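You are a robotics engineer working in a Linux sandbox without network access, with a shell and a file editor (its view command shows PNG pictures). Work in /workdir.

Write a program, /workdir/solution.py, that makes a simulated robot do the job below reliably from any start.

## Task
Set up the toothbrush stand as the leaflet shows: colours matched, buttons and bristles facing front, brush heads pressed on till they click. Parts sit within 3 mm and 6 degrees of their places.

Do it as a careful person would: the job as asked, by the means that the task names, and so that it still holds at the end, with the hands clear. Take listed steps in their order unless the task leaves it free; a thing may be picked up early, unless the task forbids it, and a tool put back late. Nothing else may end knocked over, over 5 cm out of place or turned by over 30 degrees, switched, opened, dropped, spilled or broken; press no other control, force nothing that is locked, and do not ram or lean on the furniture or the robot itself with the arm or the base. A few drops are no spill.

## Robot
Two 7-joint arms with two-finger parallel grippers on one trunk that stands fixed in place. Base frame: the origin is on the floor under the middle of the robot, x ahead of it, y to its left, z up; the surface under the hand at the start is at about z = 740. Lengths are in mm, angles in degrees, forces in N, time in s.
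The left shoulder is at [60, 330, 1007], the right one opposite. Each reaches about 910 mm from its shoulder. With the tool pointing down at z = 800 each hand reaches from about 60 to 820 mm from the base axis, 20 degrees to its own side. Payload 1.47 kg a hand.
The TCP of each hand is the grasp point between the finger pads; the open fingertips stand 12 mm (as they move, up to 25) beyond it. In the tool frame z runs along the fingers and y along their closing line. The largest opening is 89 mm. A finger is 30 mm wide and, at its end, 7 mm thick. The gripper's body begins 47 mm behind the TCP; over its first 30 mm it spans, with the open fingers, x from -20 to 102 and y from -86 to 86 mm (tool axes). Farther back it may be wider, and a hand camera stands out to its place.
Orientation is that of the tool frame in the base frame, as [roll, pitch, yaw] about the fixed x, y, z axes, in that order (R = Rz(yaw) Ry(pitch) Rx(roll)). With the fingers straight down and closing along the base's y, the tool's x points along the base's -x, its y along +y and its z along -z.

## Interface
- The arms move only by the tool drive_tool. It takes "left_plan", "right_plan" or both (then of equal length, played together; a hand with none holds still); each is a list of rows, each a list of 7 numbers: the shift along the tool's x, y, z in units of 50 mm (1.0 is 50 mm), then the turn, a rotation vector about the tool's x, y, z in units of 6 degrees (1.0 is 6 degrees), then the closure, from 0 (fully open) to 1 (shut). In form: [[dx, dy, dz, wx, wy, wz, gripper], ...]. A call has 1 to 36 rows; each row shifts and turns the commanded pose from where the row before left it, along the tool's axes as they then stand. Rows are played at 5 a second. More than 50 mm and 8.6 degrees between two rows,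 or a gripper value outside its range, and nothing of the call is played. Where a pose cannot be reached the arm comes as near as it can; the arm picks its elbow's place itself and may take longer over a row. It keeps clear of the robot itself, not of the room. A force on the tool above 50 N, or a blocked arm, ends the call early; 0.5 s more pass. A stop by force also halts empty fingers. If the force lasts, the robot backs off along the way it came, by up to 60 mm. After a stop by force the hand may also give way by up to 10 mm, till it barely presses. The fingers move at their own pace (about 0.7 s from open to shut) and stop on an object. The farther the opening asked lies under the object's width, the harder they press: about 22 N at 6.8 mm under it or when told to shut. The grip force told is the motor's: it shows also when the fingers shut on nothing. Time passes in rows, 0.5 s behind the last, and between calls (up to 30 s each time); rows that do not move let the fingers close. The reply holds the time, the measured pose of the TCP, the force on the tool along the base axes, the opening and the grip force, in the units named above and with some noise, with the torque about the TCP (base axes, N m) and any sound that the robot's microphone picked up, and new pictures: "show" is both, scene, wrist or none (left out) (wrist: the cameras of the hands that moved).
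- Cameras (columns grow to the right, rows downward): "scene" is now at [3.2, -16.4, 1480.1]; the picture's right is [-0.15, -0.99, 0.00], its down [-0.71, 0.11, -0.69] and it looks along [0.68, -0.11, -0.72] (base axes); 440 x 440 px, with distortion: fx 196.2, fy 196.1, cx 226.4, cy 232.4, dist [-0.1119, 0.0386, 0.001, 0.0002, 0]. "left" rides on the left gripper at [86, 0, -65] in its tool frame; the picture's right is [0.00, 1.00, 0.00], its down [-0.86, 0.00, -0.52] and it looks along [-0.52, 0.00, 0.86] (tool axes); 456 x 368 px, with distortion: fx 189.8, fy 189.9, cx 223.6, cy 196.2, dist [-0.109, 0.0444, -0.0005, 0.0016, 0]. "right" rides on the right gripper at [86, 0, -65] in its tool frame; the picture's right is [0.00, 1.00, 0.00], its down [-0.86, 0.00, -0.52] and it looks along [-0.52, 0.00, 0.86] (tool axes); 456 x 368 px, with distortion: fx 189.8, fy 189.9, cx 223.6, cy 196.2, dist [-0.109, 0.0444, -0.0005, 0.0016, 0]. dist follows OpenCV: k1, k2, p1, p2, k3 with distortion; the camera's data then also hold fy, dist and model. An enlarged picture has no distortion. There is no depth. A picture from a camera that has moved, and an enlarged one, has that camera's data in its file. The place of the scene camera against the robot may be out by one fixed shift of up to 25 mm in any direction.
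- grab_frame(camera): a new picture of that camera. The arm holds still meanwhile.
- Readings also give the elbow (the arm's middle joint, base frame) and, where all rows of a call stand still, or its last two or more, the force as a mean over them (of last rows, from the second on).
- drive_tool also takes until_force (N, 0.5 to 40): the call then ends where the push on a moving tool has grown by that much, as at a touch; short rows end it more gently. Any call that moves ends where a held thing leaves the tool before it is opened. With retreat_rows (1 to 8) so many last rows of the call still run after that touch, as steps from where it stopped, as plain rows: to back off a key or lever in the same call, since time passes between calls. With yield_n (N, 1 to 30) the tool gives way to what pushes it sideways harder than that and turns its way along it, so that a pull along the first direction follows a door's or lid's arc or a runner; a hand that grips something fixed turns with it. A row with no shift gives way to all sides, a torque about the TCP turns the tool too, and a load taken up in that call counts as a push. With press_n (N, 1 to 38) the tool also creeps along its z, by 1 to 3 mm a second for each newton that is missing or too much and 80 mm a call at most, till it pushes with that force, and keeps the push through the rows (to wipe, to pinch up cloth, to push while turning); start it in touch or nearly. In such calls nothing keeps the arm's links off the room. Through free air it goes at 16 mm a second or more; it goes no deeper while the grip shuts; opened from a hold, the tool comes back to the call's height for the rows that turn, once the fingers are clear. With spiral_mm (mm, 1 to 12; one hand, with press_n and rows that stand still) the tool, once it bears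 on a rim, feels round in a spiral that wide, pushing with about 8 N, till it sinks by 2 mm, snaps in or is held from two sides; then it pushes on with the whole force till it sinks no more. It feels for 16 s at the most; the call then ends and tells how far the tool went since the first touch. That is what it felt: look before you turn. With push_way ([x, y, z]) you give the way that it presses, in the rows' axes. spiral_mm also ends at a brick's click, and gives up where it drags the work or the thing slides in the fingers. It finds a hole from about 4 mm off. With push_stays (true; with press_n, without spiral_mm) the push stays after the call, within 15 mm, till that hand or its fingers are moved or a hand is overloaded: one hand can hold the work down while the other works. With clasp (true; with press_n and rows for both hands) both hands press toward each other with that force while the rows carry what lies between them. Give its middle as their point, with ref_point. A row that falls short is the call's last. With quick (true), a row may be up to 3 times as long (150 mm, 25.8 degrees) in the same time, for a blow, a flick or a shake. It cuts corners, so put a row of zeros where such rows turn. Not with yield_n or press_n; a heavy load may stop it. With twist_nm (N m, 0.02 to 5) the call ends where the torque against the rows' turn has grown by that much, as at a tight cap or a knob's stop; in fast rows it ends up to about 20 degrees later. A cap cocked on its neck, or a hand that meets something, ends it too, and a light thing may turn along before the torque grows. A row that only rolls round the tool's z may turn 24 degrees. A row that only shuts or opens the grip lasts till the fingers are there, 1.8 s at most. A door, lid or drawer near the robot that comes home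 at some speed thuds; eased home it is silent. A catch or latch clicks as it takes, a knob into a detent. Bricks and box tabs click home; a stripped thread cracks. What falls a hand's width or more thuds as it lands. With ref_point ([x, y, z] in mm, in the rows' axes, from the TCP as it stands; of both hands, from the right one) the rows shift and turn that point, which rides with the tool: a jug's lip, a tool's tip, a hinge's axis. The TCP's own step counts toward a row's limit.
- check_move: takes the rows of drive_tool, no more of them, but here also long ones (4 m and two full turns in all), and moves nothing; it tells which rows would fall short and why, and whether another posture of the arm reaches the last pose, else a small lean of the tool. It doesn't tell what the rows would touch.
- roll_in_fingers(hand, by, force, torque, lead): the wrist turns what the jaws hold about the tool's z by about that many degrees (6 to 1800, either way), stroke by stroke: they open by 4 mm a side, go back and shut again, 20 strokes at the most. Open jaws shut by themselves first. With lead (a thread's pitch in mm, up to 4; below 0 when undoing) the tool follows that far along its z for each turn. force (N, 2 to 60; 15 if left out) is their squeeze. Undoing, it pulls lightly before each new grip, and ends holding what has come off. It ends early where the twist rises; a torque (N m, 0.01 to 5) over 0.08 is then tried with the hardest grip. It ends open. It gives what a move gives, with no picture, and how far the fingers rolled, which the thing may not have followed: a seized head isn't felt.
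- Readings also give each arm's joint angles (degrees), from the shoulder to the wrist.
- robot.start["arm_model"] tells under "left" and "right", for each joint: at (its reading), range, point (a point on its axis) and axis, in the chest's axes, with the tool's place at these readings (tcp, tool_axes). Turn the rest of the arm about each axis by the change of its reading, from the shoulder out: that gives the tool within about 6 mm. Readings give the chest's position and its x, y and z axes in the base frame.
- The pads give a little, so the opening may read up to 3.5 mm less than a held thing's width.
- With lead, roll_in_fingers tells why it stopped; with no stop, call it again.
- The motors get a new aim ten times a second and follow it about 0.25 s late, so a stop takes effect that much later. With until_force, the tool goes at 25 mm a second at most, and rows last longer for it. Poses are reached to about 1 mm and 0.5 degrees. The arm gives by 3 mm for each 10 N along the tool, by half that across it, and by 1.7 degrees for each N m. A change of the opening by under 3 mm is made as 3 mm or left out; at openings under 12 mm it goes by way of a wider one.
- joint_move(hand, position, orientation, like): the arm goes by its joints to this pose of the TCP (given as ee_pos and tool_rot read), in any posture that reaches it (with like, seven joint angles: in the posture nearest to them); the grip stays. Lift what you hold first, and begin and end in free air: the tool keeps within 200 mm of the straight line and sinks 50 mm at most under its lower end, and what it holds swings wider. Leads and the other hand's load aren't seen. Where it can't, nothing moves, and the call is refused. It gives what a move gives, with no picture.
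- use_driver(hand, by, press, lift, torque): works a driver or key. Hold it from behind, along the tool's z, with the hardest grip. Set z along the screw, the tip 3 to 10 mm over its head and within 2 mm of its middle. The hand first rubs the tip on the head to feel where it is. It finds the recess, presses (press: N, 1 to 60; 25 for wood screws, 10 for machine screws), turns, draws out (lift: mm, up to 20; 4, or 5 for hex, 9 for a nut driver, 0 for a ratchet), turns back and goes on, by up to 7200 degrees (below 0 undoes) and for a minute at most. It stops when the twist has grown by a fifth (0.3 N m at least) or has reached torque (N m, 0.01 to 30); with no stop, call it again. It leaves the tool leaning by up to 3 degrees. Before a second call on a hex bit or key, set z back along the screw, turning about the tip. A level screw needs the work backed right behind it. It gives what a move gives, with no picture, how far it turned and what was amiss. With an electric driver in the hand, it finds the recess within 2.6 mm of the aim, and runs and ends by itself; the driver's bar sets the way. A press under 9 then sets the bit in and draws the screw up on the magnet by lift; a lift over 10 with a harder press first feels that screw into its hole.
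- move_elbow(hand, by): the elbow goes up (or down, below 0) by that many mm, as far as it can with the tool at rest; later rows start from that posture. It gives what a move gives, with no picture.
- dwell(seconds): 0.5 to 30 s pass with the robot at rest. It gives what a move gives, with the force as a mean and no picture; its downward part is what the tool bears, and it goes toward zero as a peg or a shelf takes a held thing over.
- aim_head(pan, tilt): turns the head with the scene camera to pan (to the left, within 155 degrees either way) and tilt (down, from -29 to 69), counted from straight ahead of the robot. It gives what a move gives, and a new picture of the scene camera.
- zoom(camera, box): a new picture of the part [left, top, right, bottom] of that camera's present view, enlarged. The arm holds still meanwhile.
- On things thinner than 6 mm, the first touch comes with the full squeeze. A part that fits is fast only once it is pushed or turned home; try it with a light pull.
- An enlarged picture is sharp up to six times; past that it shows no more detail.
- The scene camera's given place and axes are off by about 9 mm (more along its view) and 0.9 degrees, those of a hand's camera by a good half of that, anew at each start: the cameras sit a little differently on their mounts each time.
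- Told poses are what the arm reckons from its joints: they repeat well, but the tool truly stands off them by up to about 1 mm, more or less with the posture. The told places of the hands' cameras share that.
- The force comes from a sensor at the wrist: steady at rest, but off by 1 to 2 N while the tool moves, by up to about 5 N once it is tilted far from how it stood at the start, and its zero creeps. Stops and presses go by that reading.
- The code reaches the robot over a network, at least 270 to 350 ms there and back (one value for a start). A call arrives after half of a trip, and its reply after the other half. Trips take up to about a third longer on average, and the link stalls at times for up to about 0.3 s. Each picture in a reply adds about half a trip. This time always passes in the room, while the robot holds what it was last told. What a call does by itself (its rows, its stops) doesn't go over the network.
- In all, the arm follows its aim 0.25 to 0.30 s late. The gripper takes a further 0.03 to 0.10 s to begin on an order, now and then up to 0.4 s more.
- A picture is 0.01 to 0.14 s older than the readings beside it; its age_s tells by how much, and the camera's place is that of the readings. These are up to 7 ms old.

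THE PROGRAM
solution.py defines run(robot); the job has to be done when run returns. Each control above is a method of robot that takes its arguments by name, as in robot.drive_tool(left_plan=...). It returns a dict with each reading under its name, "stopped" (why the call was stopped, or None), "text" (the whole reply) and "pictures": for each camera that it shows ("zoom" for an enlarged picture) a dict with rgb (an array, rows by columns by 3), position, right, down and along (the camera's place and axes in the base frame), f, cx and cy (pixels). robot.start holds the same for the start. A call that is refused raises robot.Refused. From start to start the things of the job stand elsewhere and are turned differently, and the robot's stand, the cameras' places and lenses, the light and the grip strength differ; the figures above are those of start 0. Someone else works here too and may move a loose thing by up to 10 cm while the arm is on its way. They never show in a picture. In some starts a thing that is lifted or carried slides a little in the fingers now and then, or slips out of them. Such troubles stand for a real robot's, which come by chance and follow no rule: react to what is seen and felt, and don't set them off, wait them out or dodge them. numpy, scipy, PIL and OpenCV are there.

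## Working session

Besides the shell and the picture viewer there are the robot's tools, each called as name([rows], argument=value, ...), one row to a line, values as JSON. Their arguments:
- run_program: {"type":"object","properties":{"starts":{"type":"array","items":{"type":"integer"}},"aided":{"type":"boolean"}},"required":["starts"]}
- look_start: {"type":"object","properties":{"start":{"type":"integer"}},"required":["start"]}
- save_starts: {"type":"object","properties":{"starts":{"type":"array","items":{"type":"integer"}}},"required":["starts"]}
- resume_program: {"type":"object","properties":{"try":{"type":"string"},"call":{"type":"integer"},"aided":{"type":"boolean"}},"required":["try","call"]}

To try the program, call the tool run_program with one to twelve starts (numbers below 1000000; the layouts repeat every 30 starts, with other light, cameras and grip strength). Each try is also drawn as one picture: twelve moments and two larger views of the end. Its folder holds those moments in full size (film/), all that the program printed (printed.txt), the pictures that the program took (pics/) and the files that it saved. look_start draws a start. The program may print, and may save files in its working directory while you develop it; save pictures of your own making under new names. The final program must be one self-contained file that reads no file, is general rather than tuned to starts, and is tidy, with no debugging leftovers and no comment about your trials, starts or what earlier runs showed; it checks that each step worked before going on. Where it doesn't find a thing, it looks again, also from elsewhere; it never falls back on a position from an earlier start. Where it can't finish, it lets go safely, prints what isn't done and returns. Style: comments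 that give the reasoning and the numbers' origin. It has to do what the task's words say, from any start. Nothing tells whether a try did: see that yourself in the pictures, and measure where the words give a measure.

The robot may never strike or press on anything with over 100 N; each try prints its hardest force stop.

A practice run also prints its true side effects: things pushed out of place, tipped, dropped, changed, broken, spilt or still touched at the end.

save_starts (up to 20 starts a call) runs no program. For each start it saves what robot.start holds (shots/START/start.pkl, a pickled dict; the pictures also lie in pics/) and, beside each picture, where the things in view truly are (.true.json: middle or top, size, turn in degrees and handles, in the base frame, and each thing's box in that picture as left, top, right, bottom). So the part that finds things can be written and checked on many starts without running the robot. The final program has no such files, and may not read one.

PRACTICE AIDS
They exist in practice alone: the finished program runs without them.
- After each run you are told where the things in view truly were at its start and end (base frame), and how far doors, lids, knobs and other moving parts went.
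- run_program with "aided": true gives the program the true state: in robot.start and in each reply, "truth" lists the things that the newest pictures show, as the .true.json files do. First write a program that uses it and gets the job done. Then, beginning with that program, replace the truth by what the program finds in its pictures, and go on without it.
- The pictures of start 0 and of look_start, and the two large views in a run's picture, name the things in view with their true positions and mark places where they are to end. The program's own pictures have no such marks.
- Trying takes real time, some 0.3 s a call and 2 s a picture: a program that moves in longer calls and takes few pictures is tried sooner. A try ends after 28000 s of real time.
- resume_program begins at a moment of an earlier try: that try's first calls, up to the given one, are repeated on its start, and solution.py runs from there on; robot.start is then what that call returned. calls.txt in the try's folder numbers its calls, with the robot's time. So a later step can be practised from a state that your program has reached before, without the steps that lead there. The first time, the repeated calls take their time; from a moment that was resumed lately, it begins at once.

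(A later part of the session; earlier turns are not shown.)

```bash
cd /workdir; cat src/d_vision.py src/e_parts.py
```

```text
# ---------------------------------------------------------------- vision

# Each colour's hue, the half width of its hues, and the saturations between which it comes
# to count, once the stand is rendered white. The table's saturation stays under 0.2. The
# trays' is about 0.4, at a hue that the beaker shares.
COLOURS = {"pink": (332, 28, 0.16, 0.26), "blue": (221, 14, 0.2, 0.32), "green": (126, 27, 0.17, 0.28),
           "teal": (176, 15, 0.2, 0.32), "purple": (284, 26, 0.15, 0.28), "orange": (21, 8, 0.38, 0.68),
           "red": (6, 12, 0.35, 0.5), "tray": (26, 10, 0.16, 0.26)}


def sample(image, pixels):
    pixels = np.asarray(pixels, np.float32)
    flat = pixels.reshape(-1, 1, 2)
    # cv2.remap takes under 32768 rows at a time.
    out = [cv2.remap(image, flat[k:k + 30000], None, cv2.INTER_LINEAR, borderMode=cv2.BORDER_REPLICATE)
           for k in range(0, len(flat), 30000)]
    return np.concatenate(out).reshape(pixels.shape[:-1] + image.shape[2:])


class View:
    """A picture of a hand's camera, with the place it was taken from."""

    def __init__(self, picture, arm):
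        self.arm, self.tool = arm, arm.tool.copy()
        self.fingers = hand_pieces(round(arm.opening))[:5]           # with their links and the palm
        self.f, self.centre = picture["f"], np.array([picture["cx"], picture["cy"]])
        u, _, vt = np.linalg.svd(np.array([picture[k] for k in ("right", "down", "along")]).T)
        self.told = shift(*picture["position"])
        self.told[:3, :3] = u @ vt
        self.told = arm.bias @ self.told
        self.rgb = cv2.GaussianBlur((picture["rgb"] / arm.white / 255).astype(np.float32), (0, 0), 0.8)
        self.size = np.array(self.rgb.shape[1::-1])
        self.tone = np.log(self.rgb + 0.1)       # so that edges count alike in light and shade
        self.hsv = cv2.cvtColor(self.rgb, cv2.COLOR_RGB2HSV)
        self.maps = {}

    @property
    def camera(self):
        return self.told @ self.arm.mount

    def likeness(self, colour):
        """For each pixel, from 0 to 1, how much it looks like the colour."""
        if colour not in self.maps:
            hue, saturation, value = np.moveaxis(self.hsv, 2, 0)
            if colour == "any":
                like = np.full_like(hue, 0.5)
            elif colour in ("pale", "white"):        # white plastic, in light or shade
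                like = ramp(saturation, 0.5, 0.35) * ramp(value, 0.1, 0.2)
            elif colour == "dark":
                like = ramp(value, 0.45, 0.3)
            elif colour == "bright":     # lit white: much more blue light than table or tray
                blue = self.rgb[..., 2]
                like = self.likeness("pale") * ramp(blue / np.median(blue), 1.1, 1.5)
            elif colour == "near red":   # within 14 mm of red, at the distance of a survey
                like = cv2.dilate(self.likeness("red"), np.ones((int(28 * self.f / 330),) * 2))
            else:
                middle, spread, faint, full = COLOURS[colour]
                like = ramp(np.abs(wrap(hue - middle)), spread + 8, spread) * ramp(saturation, faint, full)
                like *= ramp(value, 0.05, 0.1)
            self.maps[colour] = like.astype(np.float32)
        return self.maps[colour]

    def pixels(self, points, pose=None):
        """Where points appear; pose takes them to the camera, by default from the base."""
        seen = carry(inverse(self.camera) if pose is None else pose, points)
        return seen[..., :2] / np.maximum(seen[..., 2:], 1) * self.f + self.centre

    def shows(self, pixels, border=3):
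        return ((pixels > border) & (pixels < self.size - 1 - border)).all(-1)

    def hidden(self, points, others):
        """Whether the fingers or other things lie between the camera and the points."""
        out = np.zeros(len(points), bool)
        for pieces, pose in [(self.fingers, self.tool)] + list(others):
            local = inverse(pose)
            eye = carry(local, self.camera[:3, 3])
            rays = carry(local, points) - eye
            for piece in pieces:
                out |= piece.entry(eye, rays) < 0.995
        return out

    def contrast(self, pixels, step, colours):
        """How well an outline at these pixels parts its colours from what is a step beyond."""
        inner, outer = pixels - step, pixels + step
        strength = norm(sample(self.tone, inner) - sample(self.tone, outer))
        return strength / (strength + 0.15) * self.colour_fit(inner, outer, colours)

    def colour_fit(self, inner, outer, colours):
        out = np.zeros(inner.shape[:-1])
        for colour in set(colours):
            like, own = self.likeness(colour), colours == colour
            if colour == "pale":         # the table is pale too, but darker
                same = ramp((sample(self.tone, inner[own]) - sample(self.tone, outer[own]))[..., 2], 0.1, 0)
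            else:
                same = sample(like, outer[own])
            out[own] = (0.1 + 0.9 * sample(like, inner[own])) * (1 - 0.6 * same)
        return out


class Outline:
    """The points of a shape that make its visible edges in a view, with the edges' outward
    normals in the picture, their colours and the pixels per mm there."""

    def __init__(self, pieces, pose, view, others=(), pitch=1.5):
        local = inverse(view.camera) @ pose
        points, normals, colours = [np.zeros((0, 3))], [np.zeros((0, 2))], []
        for piece in pieces:
            if not piece.colour or carry(local, piece.points)[:, 2].min() < 10:
                continue
            flat = view.pixels(piece.points, local).astype(np.float32)
            loop = cv2.convexHull(flat, returnPoints=False)[:, 0]
            loop = np.append(loop, loop[0])
            sides = np.diff(flat[loop], axis=0)
            run = np.append(0, np.cumsum(norm(sides)))
            gap = max(3.0, pitch * view.f / carry(local, piece.middle)[2])
            at = np.arange(gap / 2, run[-1], gap)
            side = sides[np.searchsorted(run, at) - 1]
            points.append(np.stack([np.interp(at, run, axis) for axis in piece.points[loop].T], 1))
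            normals.append(side[:, ::-1] * [1, -1] / norm(side)[:, None])
            colours += [piece.colour] * len(at)
        points, normals, colours = np.vstack(points), np.vstack(normals), np.array(colours, object)

        # An edge shows unless, just outside it, the shape is nearer or has the same colour.
        depth = carry(local, points)[:, 2]
        eye = inverse(local)[:3, 3]
        rays = points + 0.4 * normals @ local[:2, :3] - eye
        entries = np.array([piece.entry(eye, rays) for piece in pieces])
        beyond = np.array([piece.colour for piece in pieces], object)[entries.argmin(0)]
        first = entries.min(0)
        keep = np.isinf(first) | ((first > 1 - 1.0 / depth) & (beyond != colours))
        self.whole = keep.sum()
        keep &= view.shows(view.pixels(points, local))
        keep &= ~view.hidden(carry(pose, points + 0.8 * normals @ local[:2, :3]), others)
        self.points, self.normals, self.colours = points[keep], normals[keep], colours[keep]
        self.scale = view.f / depth[keep]
        self.local, self.view = local, view

    def edges(self, reach):
        """The four likeliest edges within reach of each point: offsets in mm and scores."""
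        view, count = self.view, len(self.points)
        span = np.ceil(min(reach * self.scale.max(), 60) + 3)
        steps = np.arange(-span, span + 0.1, 0.5)
        pixels = view.pixels(self.points, self.local)[:, None]
        normals = self.normals[:, None]
        line = pixels + steps[:, None] * normals
        tangent = normals[..., ::-1] * [1, -1]
        # Edges lie where the light itself, not its logarithm, changes fastest.
        profile = sum(sample(view.rgb, line + k * tangent) for k in (-1.5, 0, 1.5)) / 3
        slope = norm(gaussian_filter1d(profile, 1.6, axis=1, order=1, mode="nearest"))
        before, here, after = slope[:, :-2], slope[:, 1:-1], slope[:, 2:]
        peaks = (here > before) & (here >= after) & view.shows(line[:, 1:-1], 1)
        score = peaks * view.contrast(line[:, 1:-1], 2.5 * normals, self.colours)
        score *= here / (here + 0.004)
        offset = steps[1:-1] + 0.25 * (before - after) / np.minimum(before - 2 * here + after, -1e-9)
        best = np.arange(count)[:, None], np.argsort(-score, axis=1)[:, :4]
        return np.where(peaks, offset, 0)[best] / self.scale[:, None], score[best]


def adjust(pieces, views, place, spreads, reach, others=(), pitch=1.5, worth=15):
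    """Finds the parameters for which the shape's outline lies on the pictures' edges.
    place(parameters, view) is the shape's pose as that view's camera has it; the spreads
    say how far each parameter may be from zero. Edges first attract from `reach` mm away,
    then from ever nearer. Neighbouring points err alike, so a view counts as only `worth`
    of them. Also returns the share of the outline that has found an edge."""
    spreads = np.array(spreads, float)
    values = np.zeros(len(spreads))
    found = 0.0
    for pull in np.geomspace(reach, 0.35, max(2, int(np.log2(reach / 0.35) + 1.5))):
        slopes, offsets, scores, blurs, whole = [], [], [], [], 0
        for view in views:
            outline = Outline(pieces, place(values, view), view, others, pitch)
            whole += outline.whole
            if len(outline.points) < 4:
                continue
            to_camera = inverse(view.camera)
            start = view.pixels(outline.points, outline.local)
            moved = [view.pixels(outline.points, to_camera @ place(values + 0.01 * unit, view)) - start
                     for unit in np.eye(len(values))]
            slopes.append((np.array(moved) * outline.normals).sum(-1).T / 0.01 / outline.scale[:, None])
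            offset, score = outline.edges(2.5 * pull)
            offsets.append(offset)
            scores.append(score)
            blurs.append(0.6 / outline.scale)
        if not slopes:
            return values, 0.0
        slope, offset, score, blur = map(np.concatenate, (slopes, offsets, scores, blurs))
        change = np.zeros(len(values))
        width = np.hypot(pull, blur)
        for _ in range(6):
            share = score * np.exp(-0.5 * ((offset - (slope @ change)[:, None]) / width[:, None]) ** 2)
            total = share.sum(1)
            target = (share * offset).sum(1) / (total + 1e-9)
            weight = total / (total + 0.1) / width ** 2 * min(1, worth * len(slopes) / len(slope))
            change = np.linalg.solve((slope.T * weight) @ slope + np.diag(spreads ** -2.0),
                                     (slope.T * weight) @ target - values / spreads ** 2)
        values = values + change
        near = np.abs(offset - (slope @ change)[:, None]) < 1.5 * width[:, None]
        found = ramp((score * near).max(1), 0.06, 0.2).sum() / max(len(score), 0.25 * whole, 15)
    return values, found


def fit(pieces, pose, views, spreads, reach, others=(), about=None):
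    """The pose near a guess that fits the views, and how well. The spreads are along and
    about the axes of the frame `about`, by default level ones through the shape's origin."""
    about = shift(*pose[:3, 3]) if about is None else about
    rest = inverse(about) @ pose
    values, found = adjust(pieces, views, lambda six, _: about @ nudge(six) @ rest, spreads, reach, others)
    return about @ nudge(values) @ rest, found


def match(pieces, pose, offsets, views, slack, others=()):
    """How well the outline fits the views, to within `slack` mm, at each offset from a pose."""
    total, count, whole = np.zeros(len(offsets)), 0, 0
    for view in views:
        outline = Outline(pieces, pose, view, others, pitch=2 * slack)
        whole += outline.whole
        if len(outline.points):
            pixels = view.pixels(carry(pose, outline.points)[:, None] + offsets)
            step = (outline.normals * np.maximum(slack * outline.scale, 1.5)[:, None])[:, None]
            total += (view.contrast(pixels, step, outline.colours) * view.shows(pixels)).sum(0)
            count += len(pixels)
    return total / max(count, 0.4 * whole, 1)


def level_grid(xs, ys, pitch):
    xs, ys = (np.arange(low, high + pitch / 2, pitch) for low, high in (xs, ys))
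    return np.stack(np.meshgrid(xs, ys, [0.0]), -1).reshape(-1, 3)


def showing(colour, points, views, others):
    """Whether points have a colour in at least half of the views that see them."""
    votes = np.array([view.shows(pixels) & (sample(view.likeness(colour), pixels) > 0.3)
                      for view in views for pixels in [view.pixels(points)]])
    some = np.flatnonzero(votes.any(0))
    seen = np.array([view.shows(view.pixels(points[some])) & ~view.hidden(points[some], others) for view in views])
    return some[(votes[:, some] & seen).sum(0) >= np.maximum(seen.sum(0) / 2, 1)]


def search(pieces, keys, rests, places, views, others=(), slack=2.0):
    """Candidate poses of a shape, best first. Each resting pose is tried at each of the
    level places where its key points, (colour, point) pairs, show their colours."""
    results, by_height = [], {}
    for rest in rests:
        x, y, z = carry(rest, keys[0][1])
        if round(z) not in by_height:
            by_height[round(z)] = places[showing(keys[0][0], places + z * UP, views, others)]
        left = by_height[round(z)] - [x, y, 0]
        for colour, point in keys[1:]:
            if len(left):
                left = left[showing(colour, left + carry(rest, point), views, others)]
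        # The outline hardly changes within a cell, so it is worked out once for each.
        cells, index = np.unique(np.round(left / 50), axis=0, return_inverse=True)
        for k in range(len(cells)):
            group = left[index.ravel() == k]
            middle = group.mean(0)
            scores = match(pieces, shift(*middle) @ rest, group - middle, views, slack, others)
            results.append((scores.max(), shift(*group[scores.argmax()]) @ rest))
    return [pose for _, pose in sorted(results, key=lambda result: -result[0])]

# ---------------------------------------------------------------- parts

UPRIGHT = 20.0           # a part that leans less than this is gripped as if it stood


class Part:
    """A part's shape, how it is gripped, where it belongs and where it was last seen."""

    keys = ()            # (colour, point) pairs that show in any picture of the part
    seen = 0.6           # the share of its outline that must fit for it to count as seen
    period = 360         # the turn after which it looks the same; 0 for a round part
    alike = 360          # the turn after which it is in its place again
    askew = 4.5          # the largest error of heading that is let pass
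    lookalikes = ()      # turns after which its outline is nearly the same
    rests = ()           # when it lies: (roll about its axis, rise of that axis) pairs
    contact = (0, 0, 0)  # where the fingers take it
    waist = 0.0          # how far up its axis they take it when it has fallen
    bite = 10.0          # how far the fingertips reach past that point
    width = 0.0          # what the opening reads when it is held
    leeway = 14.0        # how much wider the fingers open to go round it
    grips = {}           # the tool's headings relative to it, each with a cost
    way = -UP            # the direction in which it goes home, in the stand's frame
    travel = HOLE_DEPTH  # how far it goes from the first possible touch
    push = 4.0           # the force at which that move ends
    excess = 2.5         # how far past its place it is sent, so that it surely bears
    slack = 7.0          # stopped within this of its place, it is past the rim
    proud = 7.0          # seen to stand off by less than this, it is surely home
    play = 0.4           # how far it can shift sideways in its place
    # The offsets to aim at, one after the other, as long as it is stopped at the rim.
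    tries = [(0, 0, 0)] + [(x * k, y * k, 0) for k in (0.8, 1.5) for x, y in ((1, 0), (-1, 0), (0, 1), (0, -1))]
    socketed = False     # on its tray, a socket may hide its foot
    shown = 0            # the heading from which a camera sees it best in its place
    side = 1             # the side of the stand on which to look for it first

    def __init__(self, name, pieces, home, base=None, host=None):
        self.name, self.pieces = name, pieces
        self.home = home         # in the stand's frame
        self.base = base         # the part that must be in place before it
        self.host = host         # the part that it goes over
        self.head = None         # the brush head on it
        self.hood = None         # the hood on it
        self.pose = None
        self.sure = False        # it was at that pose when last looked at
        self.found = 0.0         # the share of its outline that fitted then
        self.faced = False       # its heading is settled
        self.latched = False     # its catch has been heard
        self.done = False
        self.upset = False       # it may have fallen over
        self.failed = []         # the tool's poses in the grips that did not work
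        self.points = np.vstack([piece.points for piece in pieces])
        self.cloud = np.vstack([piece.skin(4.0) for piece in pieces])
        self.height = self.points[:, 2].max()
        self.middle = (self.points.min(0) + self.points.max(0)) / 2

    def bases(self):
        """The parts that must be in place before it, from the lowest up."""
        return self.base.bases() + [self.base] if self.base else []

    def headings(self, step):
        return np.arange(0, self.period or 1, step)

    def standing(self, step=20):
        """Upright poses over the origin, on a surface at height zero."""
        return [turn(z=yaw) for yaw in self.headings(step)]

    def fallen(self):
        """The other poses in which it can come to rest. Longer parts need finer turns."""
        step = 360 / np.ceil(np.pi * self.height / 8)
        poses = [turn(z=yaw) @ turn(y=90 - rise) @ turn(z=roll)
                 for roll, rise in self.rests for yaw in np.arange(0, 360, step)]
        return [self.grounded(pose) for pose in poses]

    def propped(self):
        """Poses in which a socket, a rim or another part holds one end up."""
        step = np.degrees(30 / max(self.height, 50))                 # its ends move by 15 mm
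        poses = [turn(z=yaw) @ turn(y=lean) for lean in np.arange(step, 115, step) if abs(lean - 90) > 3
                 for yaw in np.linspace(0, 360, int(360 / step * np.sin(np.radians(lean))), endpoint=False)]
        return [self.grounded(pose) for pose in poses]

    def grounded(self, pose):
        """The pose moved so that the middle is over the origin and the lowest point at zero."""
        x, y, _ = carry(pose, self.middle)
        return shift(-x, -y, -carry(pose, self.points)[:, 2].min()) @ pose

    def face(self, views, others):
        """Settles the heading, where fitting alone could stop at a wrong one. Returns False
        if the views do not tell."""
        poses = [fit(self.pieces, self.pose @ turn(z=yaw), views, (2, 2, 1, 0.1, 0.1, 15), 2, others)[0]
                 for yaw in self.lookalikes]
        self.pose = max(poses, key=lambda pose: match(self.pieces, pose, np.zeros((1, 3)), views, 0.5, others)[0],
                        default=self.pose)
        return True

    def end_up(self, views, others):
        """Settles which end is the top, where the outline leaves that open."""

    def flip(self):
        self.pose = self.pose @ shift(z=self.height) @ turn(x=180)

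    def patch(self, view, points, normal, others):
        """The pixels of those surface points that face the camera and are not hidden."""
        points, normal = carry(self.pose, points), self.pose[:3, :3] @ normal
        sight = view.camera[:3, 3] - points
        pixels = view.pixels(points)
        return pixels[(sight @ normal > 0.3 * norm(sight)) & view.shows(pixels) & ~view.hidden(points, others)]


ANY_GRIP = {yaw: 0.0 for yaw in range(0, 360, 15)}


class Pan(Part):
    keys = (("teal", (-12, 0, 12)), ("teal", (30, 60, 5)), ("teal", (30, -60, 5)))
    seen = 0.48                                          # its walls mirror the tray
    contact, bite, width = (-19.5, 0, 8), 5.5, 18.1      # the tab; the fingers clear the wall
    grips = {0: 0.0, 180: 1.0}
    proud = 2.2
    way, travel, push, excess, slack = np.array([1.0, 0.0, 0.0]), 64.0, 4.0, 1.0, 2.0
    # The slot is 1.2 mm higher and 2.6 mm wider than the pan.
    tries = [(0, y, z) for y in (0, 0.8, -0.8) for z in (0.4, -0.3, 1.1, -1.0)]
    side = -1

    def standing(self, step=4):
        return super().standing(step)


class Tube(Part):
    keys = (("near red", (0, 0, 15)), ("pale", (0, 0, 110)))
    period, rests, socketed, side = 180, ((0, -7),), True, -1
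    contact, waist, width, leeway = (0, 0, 96), 45, 13.4, 22.0
    grips = {90: 0.0, 270: 0.0}                          # flat faces, which fixes its heading

    def face(self, views, others):
        """The label is on the front only; its print makes that face uneven in tone."""
        ys, zs = (grid.ravel() for grid in np.meshgrid(np.arange(-9, 9.1), np.arange(50, 95.1)))
        votes = []
        for side in (-1, 1):
            points = np.c_[side * np.interp(zs, (55, 90), (11, 6)), ys, zs]
            for view in views:
                pixels = self.patch(view, points, np.array([side, 0, 0.12]), others)
                if len(pixels) > 0.7 * len(points):
                    tone = view.tone[..., 1]
                    print_share = np.mean(sample(cv2.GaussianBlur(tone, (0, 0), 4) - tone, pixels) > 0.06)
                    votes.append(-side * np.clip(print_share - 0.06, -0.06, 0.1))
        if sum(votes) < -0.03 or (sum(votes) < 0 and not self.faced):
            self.pose = self.pose @ turn(z=180)
        return abs(sum(votes)) > 0.03


class Timer(Part):
    keys = (("purple", (0, 0, 76)),)
    period, rests, socketed, side = 0, ((0, 0),), True, -1
    contact, waist, bite, width = (0, 0, 76), 70, 9.0, 23.8
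    grips = ANY_GRIP

    def end_up(self, views, others):
        """The reddish sand is in the lower bulb. It shows only from the side; a timer that
        has landed on an end has fallen straight."""
        redness = 0.0
        for view in views if lean_of(self.pose) > UPRIGHT else ():
            for z, sign in ((26, 1), (60, -1)):
                tone = sample(view.tone, view.pixels(carry(self.pose, oval(z, 2, 2)))).mean(0)
                redness += sign * (tone[0] - tone[1])
        if redness < 0:
            self.flip()


class Beaker(Part):
    keys = (("orange", (0, 0, 20)), ("orange", (0, 0, 60)))
    period, rests, side = 0, ((0, -3),), -1
    contact, waist, width, leeway = (0, 0, 55), 45, 52.0, 18.0
    grips = ANY_GRIP
    travel, slack, proud, play = 9.0, 4.5, 5.0, 1.0

    def fallen(self):
        return super().fallen() + [self.grounded(turn(x=180))]


class Handle(Part):
    rests, socketed, askew = ((0, 0),), True, 3.5
    contact, width = (0, 0, 101), 26.0                   # the palm then clears the shaft
    waist = 60                                           # the pads then stay below the button
    # Within 35 degrees of front or back the pads miss the button. From the front, the
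    # camera can check the heading in the hand.
    grips = {side + yaw: side / 120 + abs(yaw) / 60 for side in (0, 180) for yaw in range(-30, 31, 10)}

    def __init__(self, colour):
        home = shift(0, HANDLE_HOLES[colour], -HOLE_DEPTH)
        super().__init__(colour + " handle", handle_shape(colour), home)
        self.keys = ((colour, (0, 0, 115)), (colour, (0, 0, 25)))

    def standing(self, step=90):
        return super().standing(step)

    def face(self, views, others):
        """Turns the pose to where the white panel is, or else to the side not yet seen."""
        angles = np.arange(0, 360, 5)
        total, count = np.zeros(len(angles)), np.zeros(len(angles))
        for k, angle in enumerate(angles):
            normal = turn(z=angle)[:3, :3] @ [-1, 0, 0]
            for view in views:
                pixels = self.patch(view, 13.5 * normal + np.outer(np.arange(50, 78, 3), UP), normal, others)
                if len(pixels):
                    total[k] += (1 - sample(view.likeness(self.pieces[0].colour), pixels)).sum()
                    count[k] += len(pixels)
        white = gaussian_filter1d((total + 0.3) / (count + 1), 3, mode="wrap")
        angle = wrap(angles[white.argmax()])
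        if not self.faced or (white.max() > 0.55 and abs(angle) > 10):
            self.pose = self.pose @ turn(z=angle)
        return white.max() > 0.55


class Ring(Part):
    period = 0
    contact, bite, width, leeway = (0, 0, 2.5), 2.5, 17.3, 16.0
    grips = {yaw: 1.5 * (yaw % 90 > 0) for yaw in ANY_GRIP}          # square to the tray it stays level
    travel, push, slack, proud = 24.0, 3.0, 2.5, 3.5

    def __init__(self, colour, handle):
        super().__init__(colour + " name ring", ring_shape(colour), handle.home @ shift(z=130), handle, handle)
        self.keys = ((colour, (6.8, 0, 5)), (colour, (-6.8, 0, 5)))

    def fallen(self):
        return [self.grounded(turn(z=yaw) @ turn(y=lean)) for yaw in range(0, 360, 30) for lean in (35, 90)]


class Head(Part):
    keys = (("bright", (0, 0, 69)), ("pale", (0, 0, 15)))
    lookalikes = range(0, 360, 45)
    rests = ((0, -3), (90, -1), (180, 3), (270, -1))
    waist = 20
    contact, bite, width = (-2, 0, 60), 12.0, 10.8       # across the plate, which fixes its heading
    grips, shown = {180: 0.0, 0: 2.0}, 180               # from the back it shows against the table
    travel, push, slack, proud = 19.0, 3.0, 2.5, 3.5

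    def __init__(self, colour, ring):
        super().__init__(colour + " handle's brush head", head_shape(), ring.home @ shift(z=5), ring, ring.host)
        self.host.head = self

    def standing(self, step=60):
        return super().standing(step)


class Hood(Part):
    period, alike, lookalikes, rests = 180, 180, (0, 90), ((0, 0), (90, 0))
    contact, waist, bite, width = (0, 0, 19), 14, 5.5, 16.3          # the fingertips stay above the tray's pegs
    grips = {180: 0.0, 0: 0.5, 90: 1.0, 270: 1.0}
    travel, push, proud, play, askew = 21.5, 3.0, 4.0, 0.8, 5.5

    def __init__(self, colour, head):
        super().__init__(colour + " hood", hood_shape(colour), head.home @ shift(-4.4, 0, 50.4), head, head)
        self.keys = ((colour, (0, 0, 12)),)
        head.hood = self

    def end_up(self, views, others):
        """The open end is darker in its middle than on its 1.8 mm rim, by about 0.6 in tone.
        Shadows and gleams on the closed end make up to 0.25."""
        votes = []
        for z, sign in ((0, 1), (self.height, -1)):
            for view in views:
                middle, rim = (self.patch(view, oval(z - 0.1 * sign, *size), -sign * UP, others)
                               for size in ((3, 3), (8.4, 7.2)))
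                if min(len(middle), len(rim)) > 20:
                    darkness = np.median(sample(view.tone, rim)[:, 1]) - np.median(sample(view.tone, middle)[:, 1])
                    votes.append(sign * np.clip(darkness - 0.35, -0.3, 0.3))
        if sum(votes) < 0:
            self.flip()


def all_parts():
    """In the leaflet's order. Of each three, the one farthest from the left arm comes first."""
    parts = [Pan("drip pan", pan_shape(), shift(-30, 0, 746.3 - STAND_TOP)),
             Tube("paste tube", tube_shape(), shift(*TUBE_HOLE, -HOLE_DEPTH)),
             Timer("sand timer", timer_shape(), shift(*TIMER_HOLE, -HOLE_DEPTH)),
             Beaker("beaker", beaker_shape(), shift(*BOSS))]
    colours = ("green", "pink", "blue")
    parts += [Handle(colour) for colour in colours]
    for kind in (Ring, Head, Hood):
        parts += [kind(colour, base) for colour, base in zip(colours, parts[-3:])]
    return parts
```

```bash
cd /workdir; cat src/f_scene.py src/g_find.py src/i_run.py
```

```text
# ---------------------------------------------------------------- the scene: moving in it

RIMS = 757.0             # the trays' rims, sockets and pedestals reach no higher
CRUISE = 945.0           # from this height the fingers clear a handle, wherever it has been put


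class Scene:
    """What is known to stand where, and moves that keep clear of it."""

    def __init__(self, robot):
        self.robot = robot
        self.arms = [Arm(robot, "right"), Arm(robot, "left")]
        self.parts = all_parts()
        self.top = stand_top()
        self.stand = None
        self.stand_sure = True        # nothing suggests that it has moved
        self.fixed = np.vstack([STAND_BODY.skin(8.0), self.top[-1].skin(5.0), LEAFLET.skin(15.0)])

    def placed(self, but=()):
        return [part for part in self.parts if part.sure and part not in but]

    def others(self, *but):
        """What can hide a part from a camera."""
        things = [(part.pieces, part.pose) for part in self.placed(but)]
        return things + [([STAND_BODY, LEAFLET], self.stand)]

    def cloud(self, *but):
        return np.vstack([carry(self.stand, self.fixed)]
                         + [carry(part.pose, part.cloud) for part in self.placed(but)])

    @staticmethod
    def room(pieces, pose, cloud):
        """The gap between pieces and a cloud of points, up to 30 mm; below 0 they overlap."""
        local = carry(inverse(pose), cloud)
        corners = np.vstack([piece.points for piece in pieces])
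        gap = 30.0
        local = local[((local > corners.min(0) - gap) & (local < corners.max(0) + gap)).all(1)]
        for piece in pieces:
            near = local[norm(local - piece.middle) < piece.radius + gap]
            if len(near):
                gap = min(gap, (near @ piece.faces[:, :3].T + piece.faces[:, 3]).max(1).min())
        return gap

    @staticmethod
    def lowest(pieces, pose):
        return min(carry(pose, piece.points)[:, 2].min() for piece in pieces)

    def route(self, arm, goal, low=False):
        """Up, across and down to the goal. A low route crosses as low as is clear and rises
        only before the stand, so that a part that slips falls little."""
        start = arm.aim
        cloud = self.cloud(arm.load)
        hand = hand_pieces(round(arm.opening))

        def clear(pose):
            solids = [(hand, pose)] + ([(arm.load.pieces, pose @ arm.held)] if arm.load else [])
            return arm.stretch(pose) > FOLDED and all(
                self.lowest(*solid) > RIMS + 3 and self.room(*solid, cloud) > 9 for solid in solids)

        def crossing(z, ahead, lane):
            first, last = (placed_at(pose, (*pose[:2, 3], max(z, pose[2, 3]))) for pose in (start, goal))
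            x, y, _ = goal[:3, 3] - ahead * self.stand[:3, 0]
            between = [placed_at(first, (along, lane, z)) for along in (first[0, 3], x) if lane]
            between += [placed_at(last, (x, y, height)) for height in (z, last[2, 3]) if low]
            return [first, *between, last]

        if low or norm(start[:2, 3] - goal[:2, 3]) < 25:
            bottom = min(start[2, 3], goal[2, 3])
        else:
            bottom = max(start[2, 3], goal[2, 3]) if arm.load else CRUISE
        # Lanes to the front: where the part is now, and between the stand and the tray.
        middle, side = self.stand[1, 3], np.sign(start[1, 3] - self.stand[1, 3])
        lanes = (None, start[1, 3], middle + 150 * side, middle + 190 * side)
        ways = list(itertools.product((0, 45, 80, 125), lanes)) if low else [(0, None)]
        for z in np.arange(bottom, 1200, 12.0):
            for way in ways:
                corners = crossing(z, *way)
                poses = (pose for a, b in zip(corners[::-1], corners[-2::-1]) for pose in [a] + arm.path(a, b, 15.0))
                if all(map(clear, poses)):
                    return corners + [goal]
        raise Setback("no clear way")

    def busy_arm(self):
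        return max(self.arms, key=lambda arm: norm(arm.tool[:3, 3] - arm.park[:3, 3]))

    def make_way(self, arm):
        for other in self.arms:
            if other is not arm and norm(other.tool[:3, 3] - other.park[:3, 3]) > 20:
                self.follow(other, self.route(other, other.park))

    def travel(self, arm, goal):
        self.make_way(arm)
        for attempt in range(3):
            # Once the upper arm has rolled by 75 degrees, the shoulder soon meets a limit.
            if attempt == 2 or (abs(arm.joints[2]) > 75 and not arm.load):
                self.straighten(arm)
            route = self.route(arm, goal, low=bool(arm.load) and attempt == 0)
            if arm.can_follow(*route):
                return self.follow(arm, route, step=22 if arm.load else 40)
        raise Setback("out of reach")

    def straighten(self, arm):
        self.follow(arm, self.route(arm, arm.park))
        arm.straighten()

    def follow(self, arm, route, **options):
        stopped = arm.move(*route, **options)
        if stopped:
            raise Setback(stopped)

    def view_of(self, arm, point, distance, yaw, slant=0):
        """A tool pose whose camera looks at a point from a distance, with about that heading
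        and tilt. The point lies 18 degrees off the tool's axis, well clear of the fingers."""
        cloud = self.cloud()
        options = []
        for swing, tilt, extra in itertools.product(range(-180, 180, 15), range(-45, 46, 15), (0, 60, 120)):
            pose = shift(*point) @ facing(yaw + swing, tilt) @ turn(y=-18) @ shift(z=-distance - extra)
            pose = pose @ turn(y=18) @ shift(*-np.array(CAMERA_PLACE))
            options.append((arm.strain(pose) + abs(swing) / 30 + abs(tilt - slant) / 30 + extra / 60, pose))
        for cost, pose in sorted(options, key=lambda option: option[0]):
            hand = hand_pieces(round(arm.opening))
            if cost < np.inf and self.lowest(hand, pose) > RIMS + 25 and all(
                    self.room(hand, shift(z=up) @ pose, cloud) > 15 for up in (0, 40, 80, 120)):
                return pose
        raise Setback("no place to look from")

    def observe(self, arm, points, distance, yaw, slant=0, margin=10.0):
        points = np.array(points, float)
        self.travel(arm, self.view_of(arm, (points.min(0) + points.max(0)) / 2, distance, yaw, slant))
        return arm.look(points, margin)

    def find_stand(self, arm):
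        """Looks over the table from on high until the stand's top is made out. Returns its pose."""
        keys = [("bright", spot) for spot in PLAIN_SPOTS]
        rests = [shift(z=STAND_TOP) @ turn(z=yaw) for yaw in range(-45, 46, 3)]
        middle = [(400, -230, STAND_TOP), (400, 260, STAND_TOP), (720, 0, STAND_TOP)]
        for x, y, field in ((420, 60, middle), (420, -60, None), (380, 250, None)):
            self.follow(arm, [shift(x, y * arm.sign, 1100) @ facing(10 * arm.sign)])
            views = [arm.look(field)]
            for pose in search(self.top, keys, rests, level_grid((300, 780), (-450, 300), 3), views, slack=3)[:1]:
                pose, found = fit(self.top, pose, views, (10, 10, 10, 1, 1, 4), 5)
                if found > 0.55:
                    return shift(*pose[:2, 3], STAND_TOP) @ turn(z=yaw_of(pose))
        raise Setback("the stand is not in sight")

    def look_at_stand(self, arm):
        """The stand is light enough to slide. Follows it, with all that is on it."""
        for lost in (False, True):
            if lost:
                self.follow(arm, [placed_at(arm.aim, (*arm.aim[:2, 3], 1100))])
                self.move_stand(self.find_stand(arm))
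            view = self.observe(arm, carry(self.stand, STAND_BODY.points), 240, 10 * arm.sign, slant=30)
            others = [(part.pieces, part.pose) for part in self.placed() if not isinstance(part, Pan)]
            stand, found = fit(self.top, self.stand, [view], (12, 12, 0.01, 0.01, 0.01, 3), 12, others)
            if found > 0.5:
                self.move_stand(stand)
                return view
        raise Setback("the stand is not clear in the picture")

    def move_stand(self, stand):
        for part in self.parts:
            if part.done:
                part.pose = stand @ inverse(self.stand) @ part.pose
        self.stand, self.stand_sure = stand, True

    def calibrate(self, arm, first):
        """Fits the camera's mount and the stand's place together. Opposite headings tell a
        shifted camera from a shifted stand, two distances tell a tilted camera from a
        shifted one, and a sideways move tells a rolled camera from a turned stand."""
        corners = carry(self.stand, self.top[0].points)
        middle = corners.mean(0)
        views = []
        for distance, yaw, aside in ((290, 180, 0), (190, 180, 0), (280, 15, 150), (280, 15, -40), (170, 15, 0)):
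            point = middle + [0, aside * arm.sign, 0]
            self.travel(arm, self.view_of(arm, point, distance, yaw * arm.sign))
            views.append(arm.look(corners, 8))
            white = np.median(sample(views[-1].rgb, views[-1].pixels(carry(self.stand, PLAIN_SPOTS))), axis=0)
            arm.white = arm.white * (white / white.mean()) ** (1 / len(views))       # a running mean
        stand = self.stand

        def place(values, view):
            return view.camera @ inverse(nudge(values[6:])) @ inverse(view.camera) @ stand @ nudge(values[:6])

        spreads = (10, 10, 0.01, 0.01, 0.01, 3) + (6, 6, 6, 0.6, 0.6, 0.6)
        values, found = adjust(self.top, views, place, spreads, 12, pitch=3, worth=200)
        if found < 0.7:
            raise Setback("the stand is not clear in the pictures")
        arm.mount = arm.mount @ nudge(values[6:])
        if first:
            self.stand = stand @ nudge(values[:6])
        else:
            arm.bias = stand @ inverse(nudge(values[:6])) @ inverse(stand)
            arm.tool, arm.aim = arm.bias @ arm.tool, arm.bias @ arm.aim
        arm.centre()
        arm.closure = 0.0


# ---------------------------------------------------------------- the scene: finding the parts

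SOCKETS = [box(None, (-2000, 2000), (-2000, 2000), (700, RIMS))], np.eye(4)
KINDS = "standing", "fallen", "propped"          # of resting poses, the likeliest first


def apart(a, b, point=(0, 0, 0)):
    """How far a point moves between two poses, and by how much they differ in turn."""
    return norm(carry(a, point) - carry(b, point)), norm(rotation_of(inverse(a) @ b))


class Finder(Scene):
    def screens(self, part, pose):
        """What can hide the part in that pose."""
        standing = part.socketed and lean_of(pose) < UPRIGHT and TABLE + 1.5 < pose[2, 3] < RIMS - 5
        return self.others(part) + [SOCKETS] * int(standing)

    def way(self, part):
        return self.stand[:3, :3] @ part.way

    def short_of_seat(self, part, pose):
        """How far the part has yet to go in, or inf if it is not in line with its seat."""
        off = self.seat(part)[:3, 3] - pose[:3, 3]
        along = off @ self.way(part)
        return along if norm(np.cross(off, self.way(part))) < 3.5 and along > -8 and lean_of(pose) < 8 else np.inf

    def has_entered(self, part, pose):
        return self.short_of_seat(part, pose) < part.travel - 2

    def is_seated(self, part):
        return part.latched or (part.sure and self.short_of_seat(part, part.pose) < part.proud)

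    def heading_error(self, part, pose):
        return wrap(yaw_of(pose) - yaw_of(self.stand), part.alike) if part.period else 0.0

    def at_home(self, part):
        return self.is_seated(part) and abs(self.heading_error(part, part.pose)) < part.askew

    def measure(self, part, pose, views, reach=4.0, rise=2.0, tipped=False):
        """Fits a part near a pose, with the freedom that its support leaves it."""
        spin = 0.01 if not part.period else 4.0 if part.done else 10.0
        pieces, about, seat = part.pieces, pose, self.seat(part)
        if lean_of(pose) > UPRIGHT:
            spreads, about = (4, 4, rise, 6, 6, spin), placed_at(pose, carry(pose, part.middle))
        elif not self.has_entered(part, pose):                       # on a level surface
            spreads = (4, 4, rise, *[6 if tipped or lean_of(pose) > 1 else 0.05] * 2, spin)
        elif isinstance(part, Pan):                                  # in its slot only the tab shows
            pose = about = shift(*-self.short_of_seat(part, pose) * self.way(part)) @ seat
            pieces, spreads = pieces[1:], (4, 0.5, 0.3, 0.05, 0.05, 0.3)
        else:                                                        # a seat keeps it upright
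            z = pose[2, 3] if pose[2, 3] > seat[2, 3] + part.proud else seat[2, 3]
            pose = about = shift(*seat[:2, 3], z) @ turn(z=yaw_of(pose))
            spreads = (part.play, part.play, 3, 0.2, 0.2, spin)
        return fit(pieces, pose, views, spreads, reach, self.screens(part, pose), about)

    def confirm(self, part, views, reach=4.0):
        pose, found = self.measure(part, part.pose, views, reach)
        # In its seat a part is expected, and it borders on things of its own colour.
        seen = found > (0.42 if self.has_entered(part, pose) else part.seen)
        if seen:
            part.pose, part.found = pose, found
        part.sure = seen or part.latched
        return part.sure

    def seek(self, part, views, centre, radius, kind):
        """Searches the views around a point for the part in one kind of resting pose. The freer
        the kind, the more easily it fits by chance, so the more it must gain on an earlier find."""
        slack, gain = {"standing": (2.0, 0.0), "fallen": (2.0, 0.05), "propped": (4.0, 0.12)}[kind]
        places = level_grid(*[(middle - radius, middle + radius) for middle in centre[:2]], slack)
        local = carry(inverse(self.stand), places)
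        on_stand = (np.abs(local[:, 0] - 34) < 64) & (np.abs(local[:, 1]) < 115)
        levels = [((TABLE + TRAY) / 2, places[~on_stand]), (STAND_TOP, places[on_stand])]
        if isinstance(part, Ring):
            levels.append((PEDESTAL, places[~on_stand]))
        starts = [part.pose if kind == "propped" and part.pose is not None else self.seat(part)]
        for z, spots in levels:
            rests = [shift(z=z) @ rest for rest in getattr(part, kind)()]
            if len(spots) and rests:
                ranked = search(part.pieces, part.keys, rests, spots, views, self.screens(part, rests[0]), slack)
                starts += [pose for pose in ranked[:40] if self.is_free(part, pose)][:int(2 * slack)]
        best = part.found + gain if part.sure else part.seen
        for start in starts:
            if kind == "propped":
                start = self.measure(part, start, views, reach=3 * slack, rise=slack, tipped=True)[0]
            pose, found = self.measure(part, start, views)
            if found > best and self.is_free(part, pose):
                best = part.found = found
                part.pose, part.sure, part.faced = pose, True, False

    def is_free(self, part, pose):
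        """Whether no other part is known to take up that room."""
        middle = carry(pose, part.cloud).mean(0, keepdims=True)
        return all(self.room(other.pieces, other.pose, middle) > 0
                   for other in self.placed((part, part.host, part.base)))

    def seat(self, part, stand=None):
        """The part's place: on its host where that stands now, or else on the stand."""
        stand = self.stand if stand is None else stand
        if part.host is None or not part.host.done:
            return stand @ part.home
        return part.host.pose @ inverse(part.host.home) @ part.home

    def survey(self, x, y, again=0):
        """Looks at the table around a point of the stand's frame from three sides, other
        ones each time it is asked again, and brings the loose parts' places up to date."""
        centre = carry(self.stand, (x, y, 0))
        arm = self.arms[int(centre[1] > 0)]
        corners = [centre + (i * 140, j * 140, z - STAND_TOP) for i in (-1, 1) for j in (-1, 1) for z in (TABLE, 790)]
        views = [self.observe(arm, corners, 330, (yaw + 45 * again) * arm.sign, margin=0)
                 for yaw in (20, 110, 200)]
        self.take_stock(views, centre)

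    def take_stock(self, views, centre):
        loose = [part for part in self.parts if not part.done]
        for part in loose:
            if part.sure and np.abs(part.pose[:2, 3] - centre[:2]).max() < 150 and not self.confirm(part, views):
                part.upset = True
        # Tall parts first: once known, they explain what they hide of the others.
        missing = sorted((part for part in loose if not part.sure), key=lambda part: -part.height)
        for kind in KINDS:
            for part in missing:
                if not part.sure and (part.upset or kind == "standing"):
                    self.seek(part, views, centre, 200, kind)
                    self.face(part, views)

    def face(self, part, views):
        if part.sure and lean_of(part.pose) < UPRIGHT:
            part.faced |= part.face(views, self.screens(part, part.pose))

    def ground(self, part, view):
        """One view leaves the distance vague, so the part is put on the level it stands on
        and fitted there. The colour around its foot tells the tray from the table."""
        bottom = self.lowest(part.pieces, part.pose)
        foot = carry(part.pose, part.cloud)
        foot = foot[foot[:, 2] < bottom + 4]
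        outward = foot - foot.mean(0)
        around = foot + 6 * outward / (norm(outward)[:, None] + 1e-6)
        pixels = view.pixels(around)
        pixels = pixels[view.shows(pixels) & ~view.hidden(around, self.others())]
        on_table = len(pixels) and sample(view.likeness("tray"), pixels).mean() < 0.3
        levels = [TABLE] if on_table else [TRAY] + [PEDESTAL] * isinstance(part, Ring)
        level = min(levels + [STAND_TOP], key=lambda z: abs(z - bottom))
        if abs(level - bottom) < 6 and not self.has_entered(part, part.pose):
            part.pose = self.measure(part, shift(z=level - bottom) @ part.pose, [view], reach=3.0, rise=0.1)[0]

    def close_look(self, part):
        """Looks at one part obliquely, from two sides, to settle what a survey left open."""
        points = carry(part.pose, part.points)
        arm = self.arms[int(points[0, 1] > 0)]
        axis = part.pose[:3, 2 if UPRIGHT < lean_of(part.pose) < 135 else 0]
        heading = np.degrees(np.arctan2(axis[1], axis[0]))
        views = [self.observe(arm, points, 150 + part.height / 2, heading + yaw, 15, 20) for yaw in (0, 180)]
        if part.upset or not self.confirm(part, views):
            part.sure = False
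            for kind in KINDS:
                if not part.sure or part.found < 0.88:
                    self.seek(part, views, points.mean(0), 30, kind)
            if part.sure:
                part.end_up(views, self.screens(part, part.pose))
        self.face(part, views)
        if not (part.sure and self.confirm(part, views)):
            raise Setback("it is no longer where it was")
        part.upset, part.faced = False, lean_of(part.pose) < UPRIGHT

    def check(self, part):
        """Looks at a part on the stand again, and from a second side if it seems out of place."""
        before, views = part.pose, []
        points = carry(before, part.pieces[1].points if isinstance(part, Pan) else part.points)
        arm = self.busy_arm()
        for yaw in (0, 40 * arm.sign):
            heading = yaw_of(self.stand) + part.shown + yaw
            views.append(self.observe(arm, points, 150 + part.height / 2, heading, slant=15))
            part.pose = before
            if self.confirm(part, views) and isinstance(part, Handle):
                self.face(part, views)
                self.confirm(part, views)
            if self.at_home(part):
                break

    def all_in_place(self, arm, centre):
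        """Whether the loose parts around a point still stand where they were last seen."""
        near = [part for part in self.placed() if not part.done and norm(part.pose[:2, 3] - centre[:2]) < 170]
        view = arm.look(np.vstack([carry(part.pose, part.points) for part in near]), 8)
        for part in near:
            outline = Outline(part.pieces, part.pose, view, self.screens(part, part.pose))
            if len(outline.points) > 0.6 * outline.whole and self.measure(part, part.pose, [view], 3.0)[1] < 0.4:
                return False
        return True

    def survey_near(self, point, again=0):
        self.survey(*np.clip(carry(inverse(self.stand), point)[:2], (-90, -480), (20, 480)), again)

    def find(self, part):
        """Surveys first where the part was last, then ever farther from there."""
        areas = [(-10, 290), (-10, -290), (-70, 0), (-100, 480), (-100, -480), (170, 420), (170, -420)]
        last = carry(self.stand, (-10, 290 * part.side, 0)) if part.pose is None else part.pose[:3, 3]
        areas.sort(key=lambda area: norm(carry(self.stand, (*area, 0))[:2] - last[:2]))
        for again in range(2):
            for area in [None] + areas:
                try:
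                    self.survey(*area, again) if area else self.survey_near(last, again)
                except Setback:
                    continue
                if part.sure:
                    return
                part.upset = True
        raise Lost("it is nowhere to be seen")
def run(robot):
    job = Job(robot)
    if any(job.attempt("getting ready", job.prepare) for _ in range(3)):
        for _ in range(3):
            job.work()
            for part in job.parts:
                job.review(part)
            if all(part.done for part in job.parts):
                break
        job.recover()
        for arm in job.arms:
            job.attempt("parking", job.straighten, arm)
    undone = [part.name for part in job.parts if not part.done]
    print("Not done: " + ", ".join(undone) if undone else "The toothbrush stand is set up.")
```

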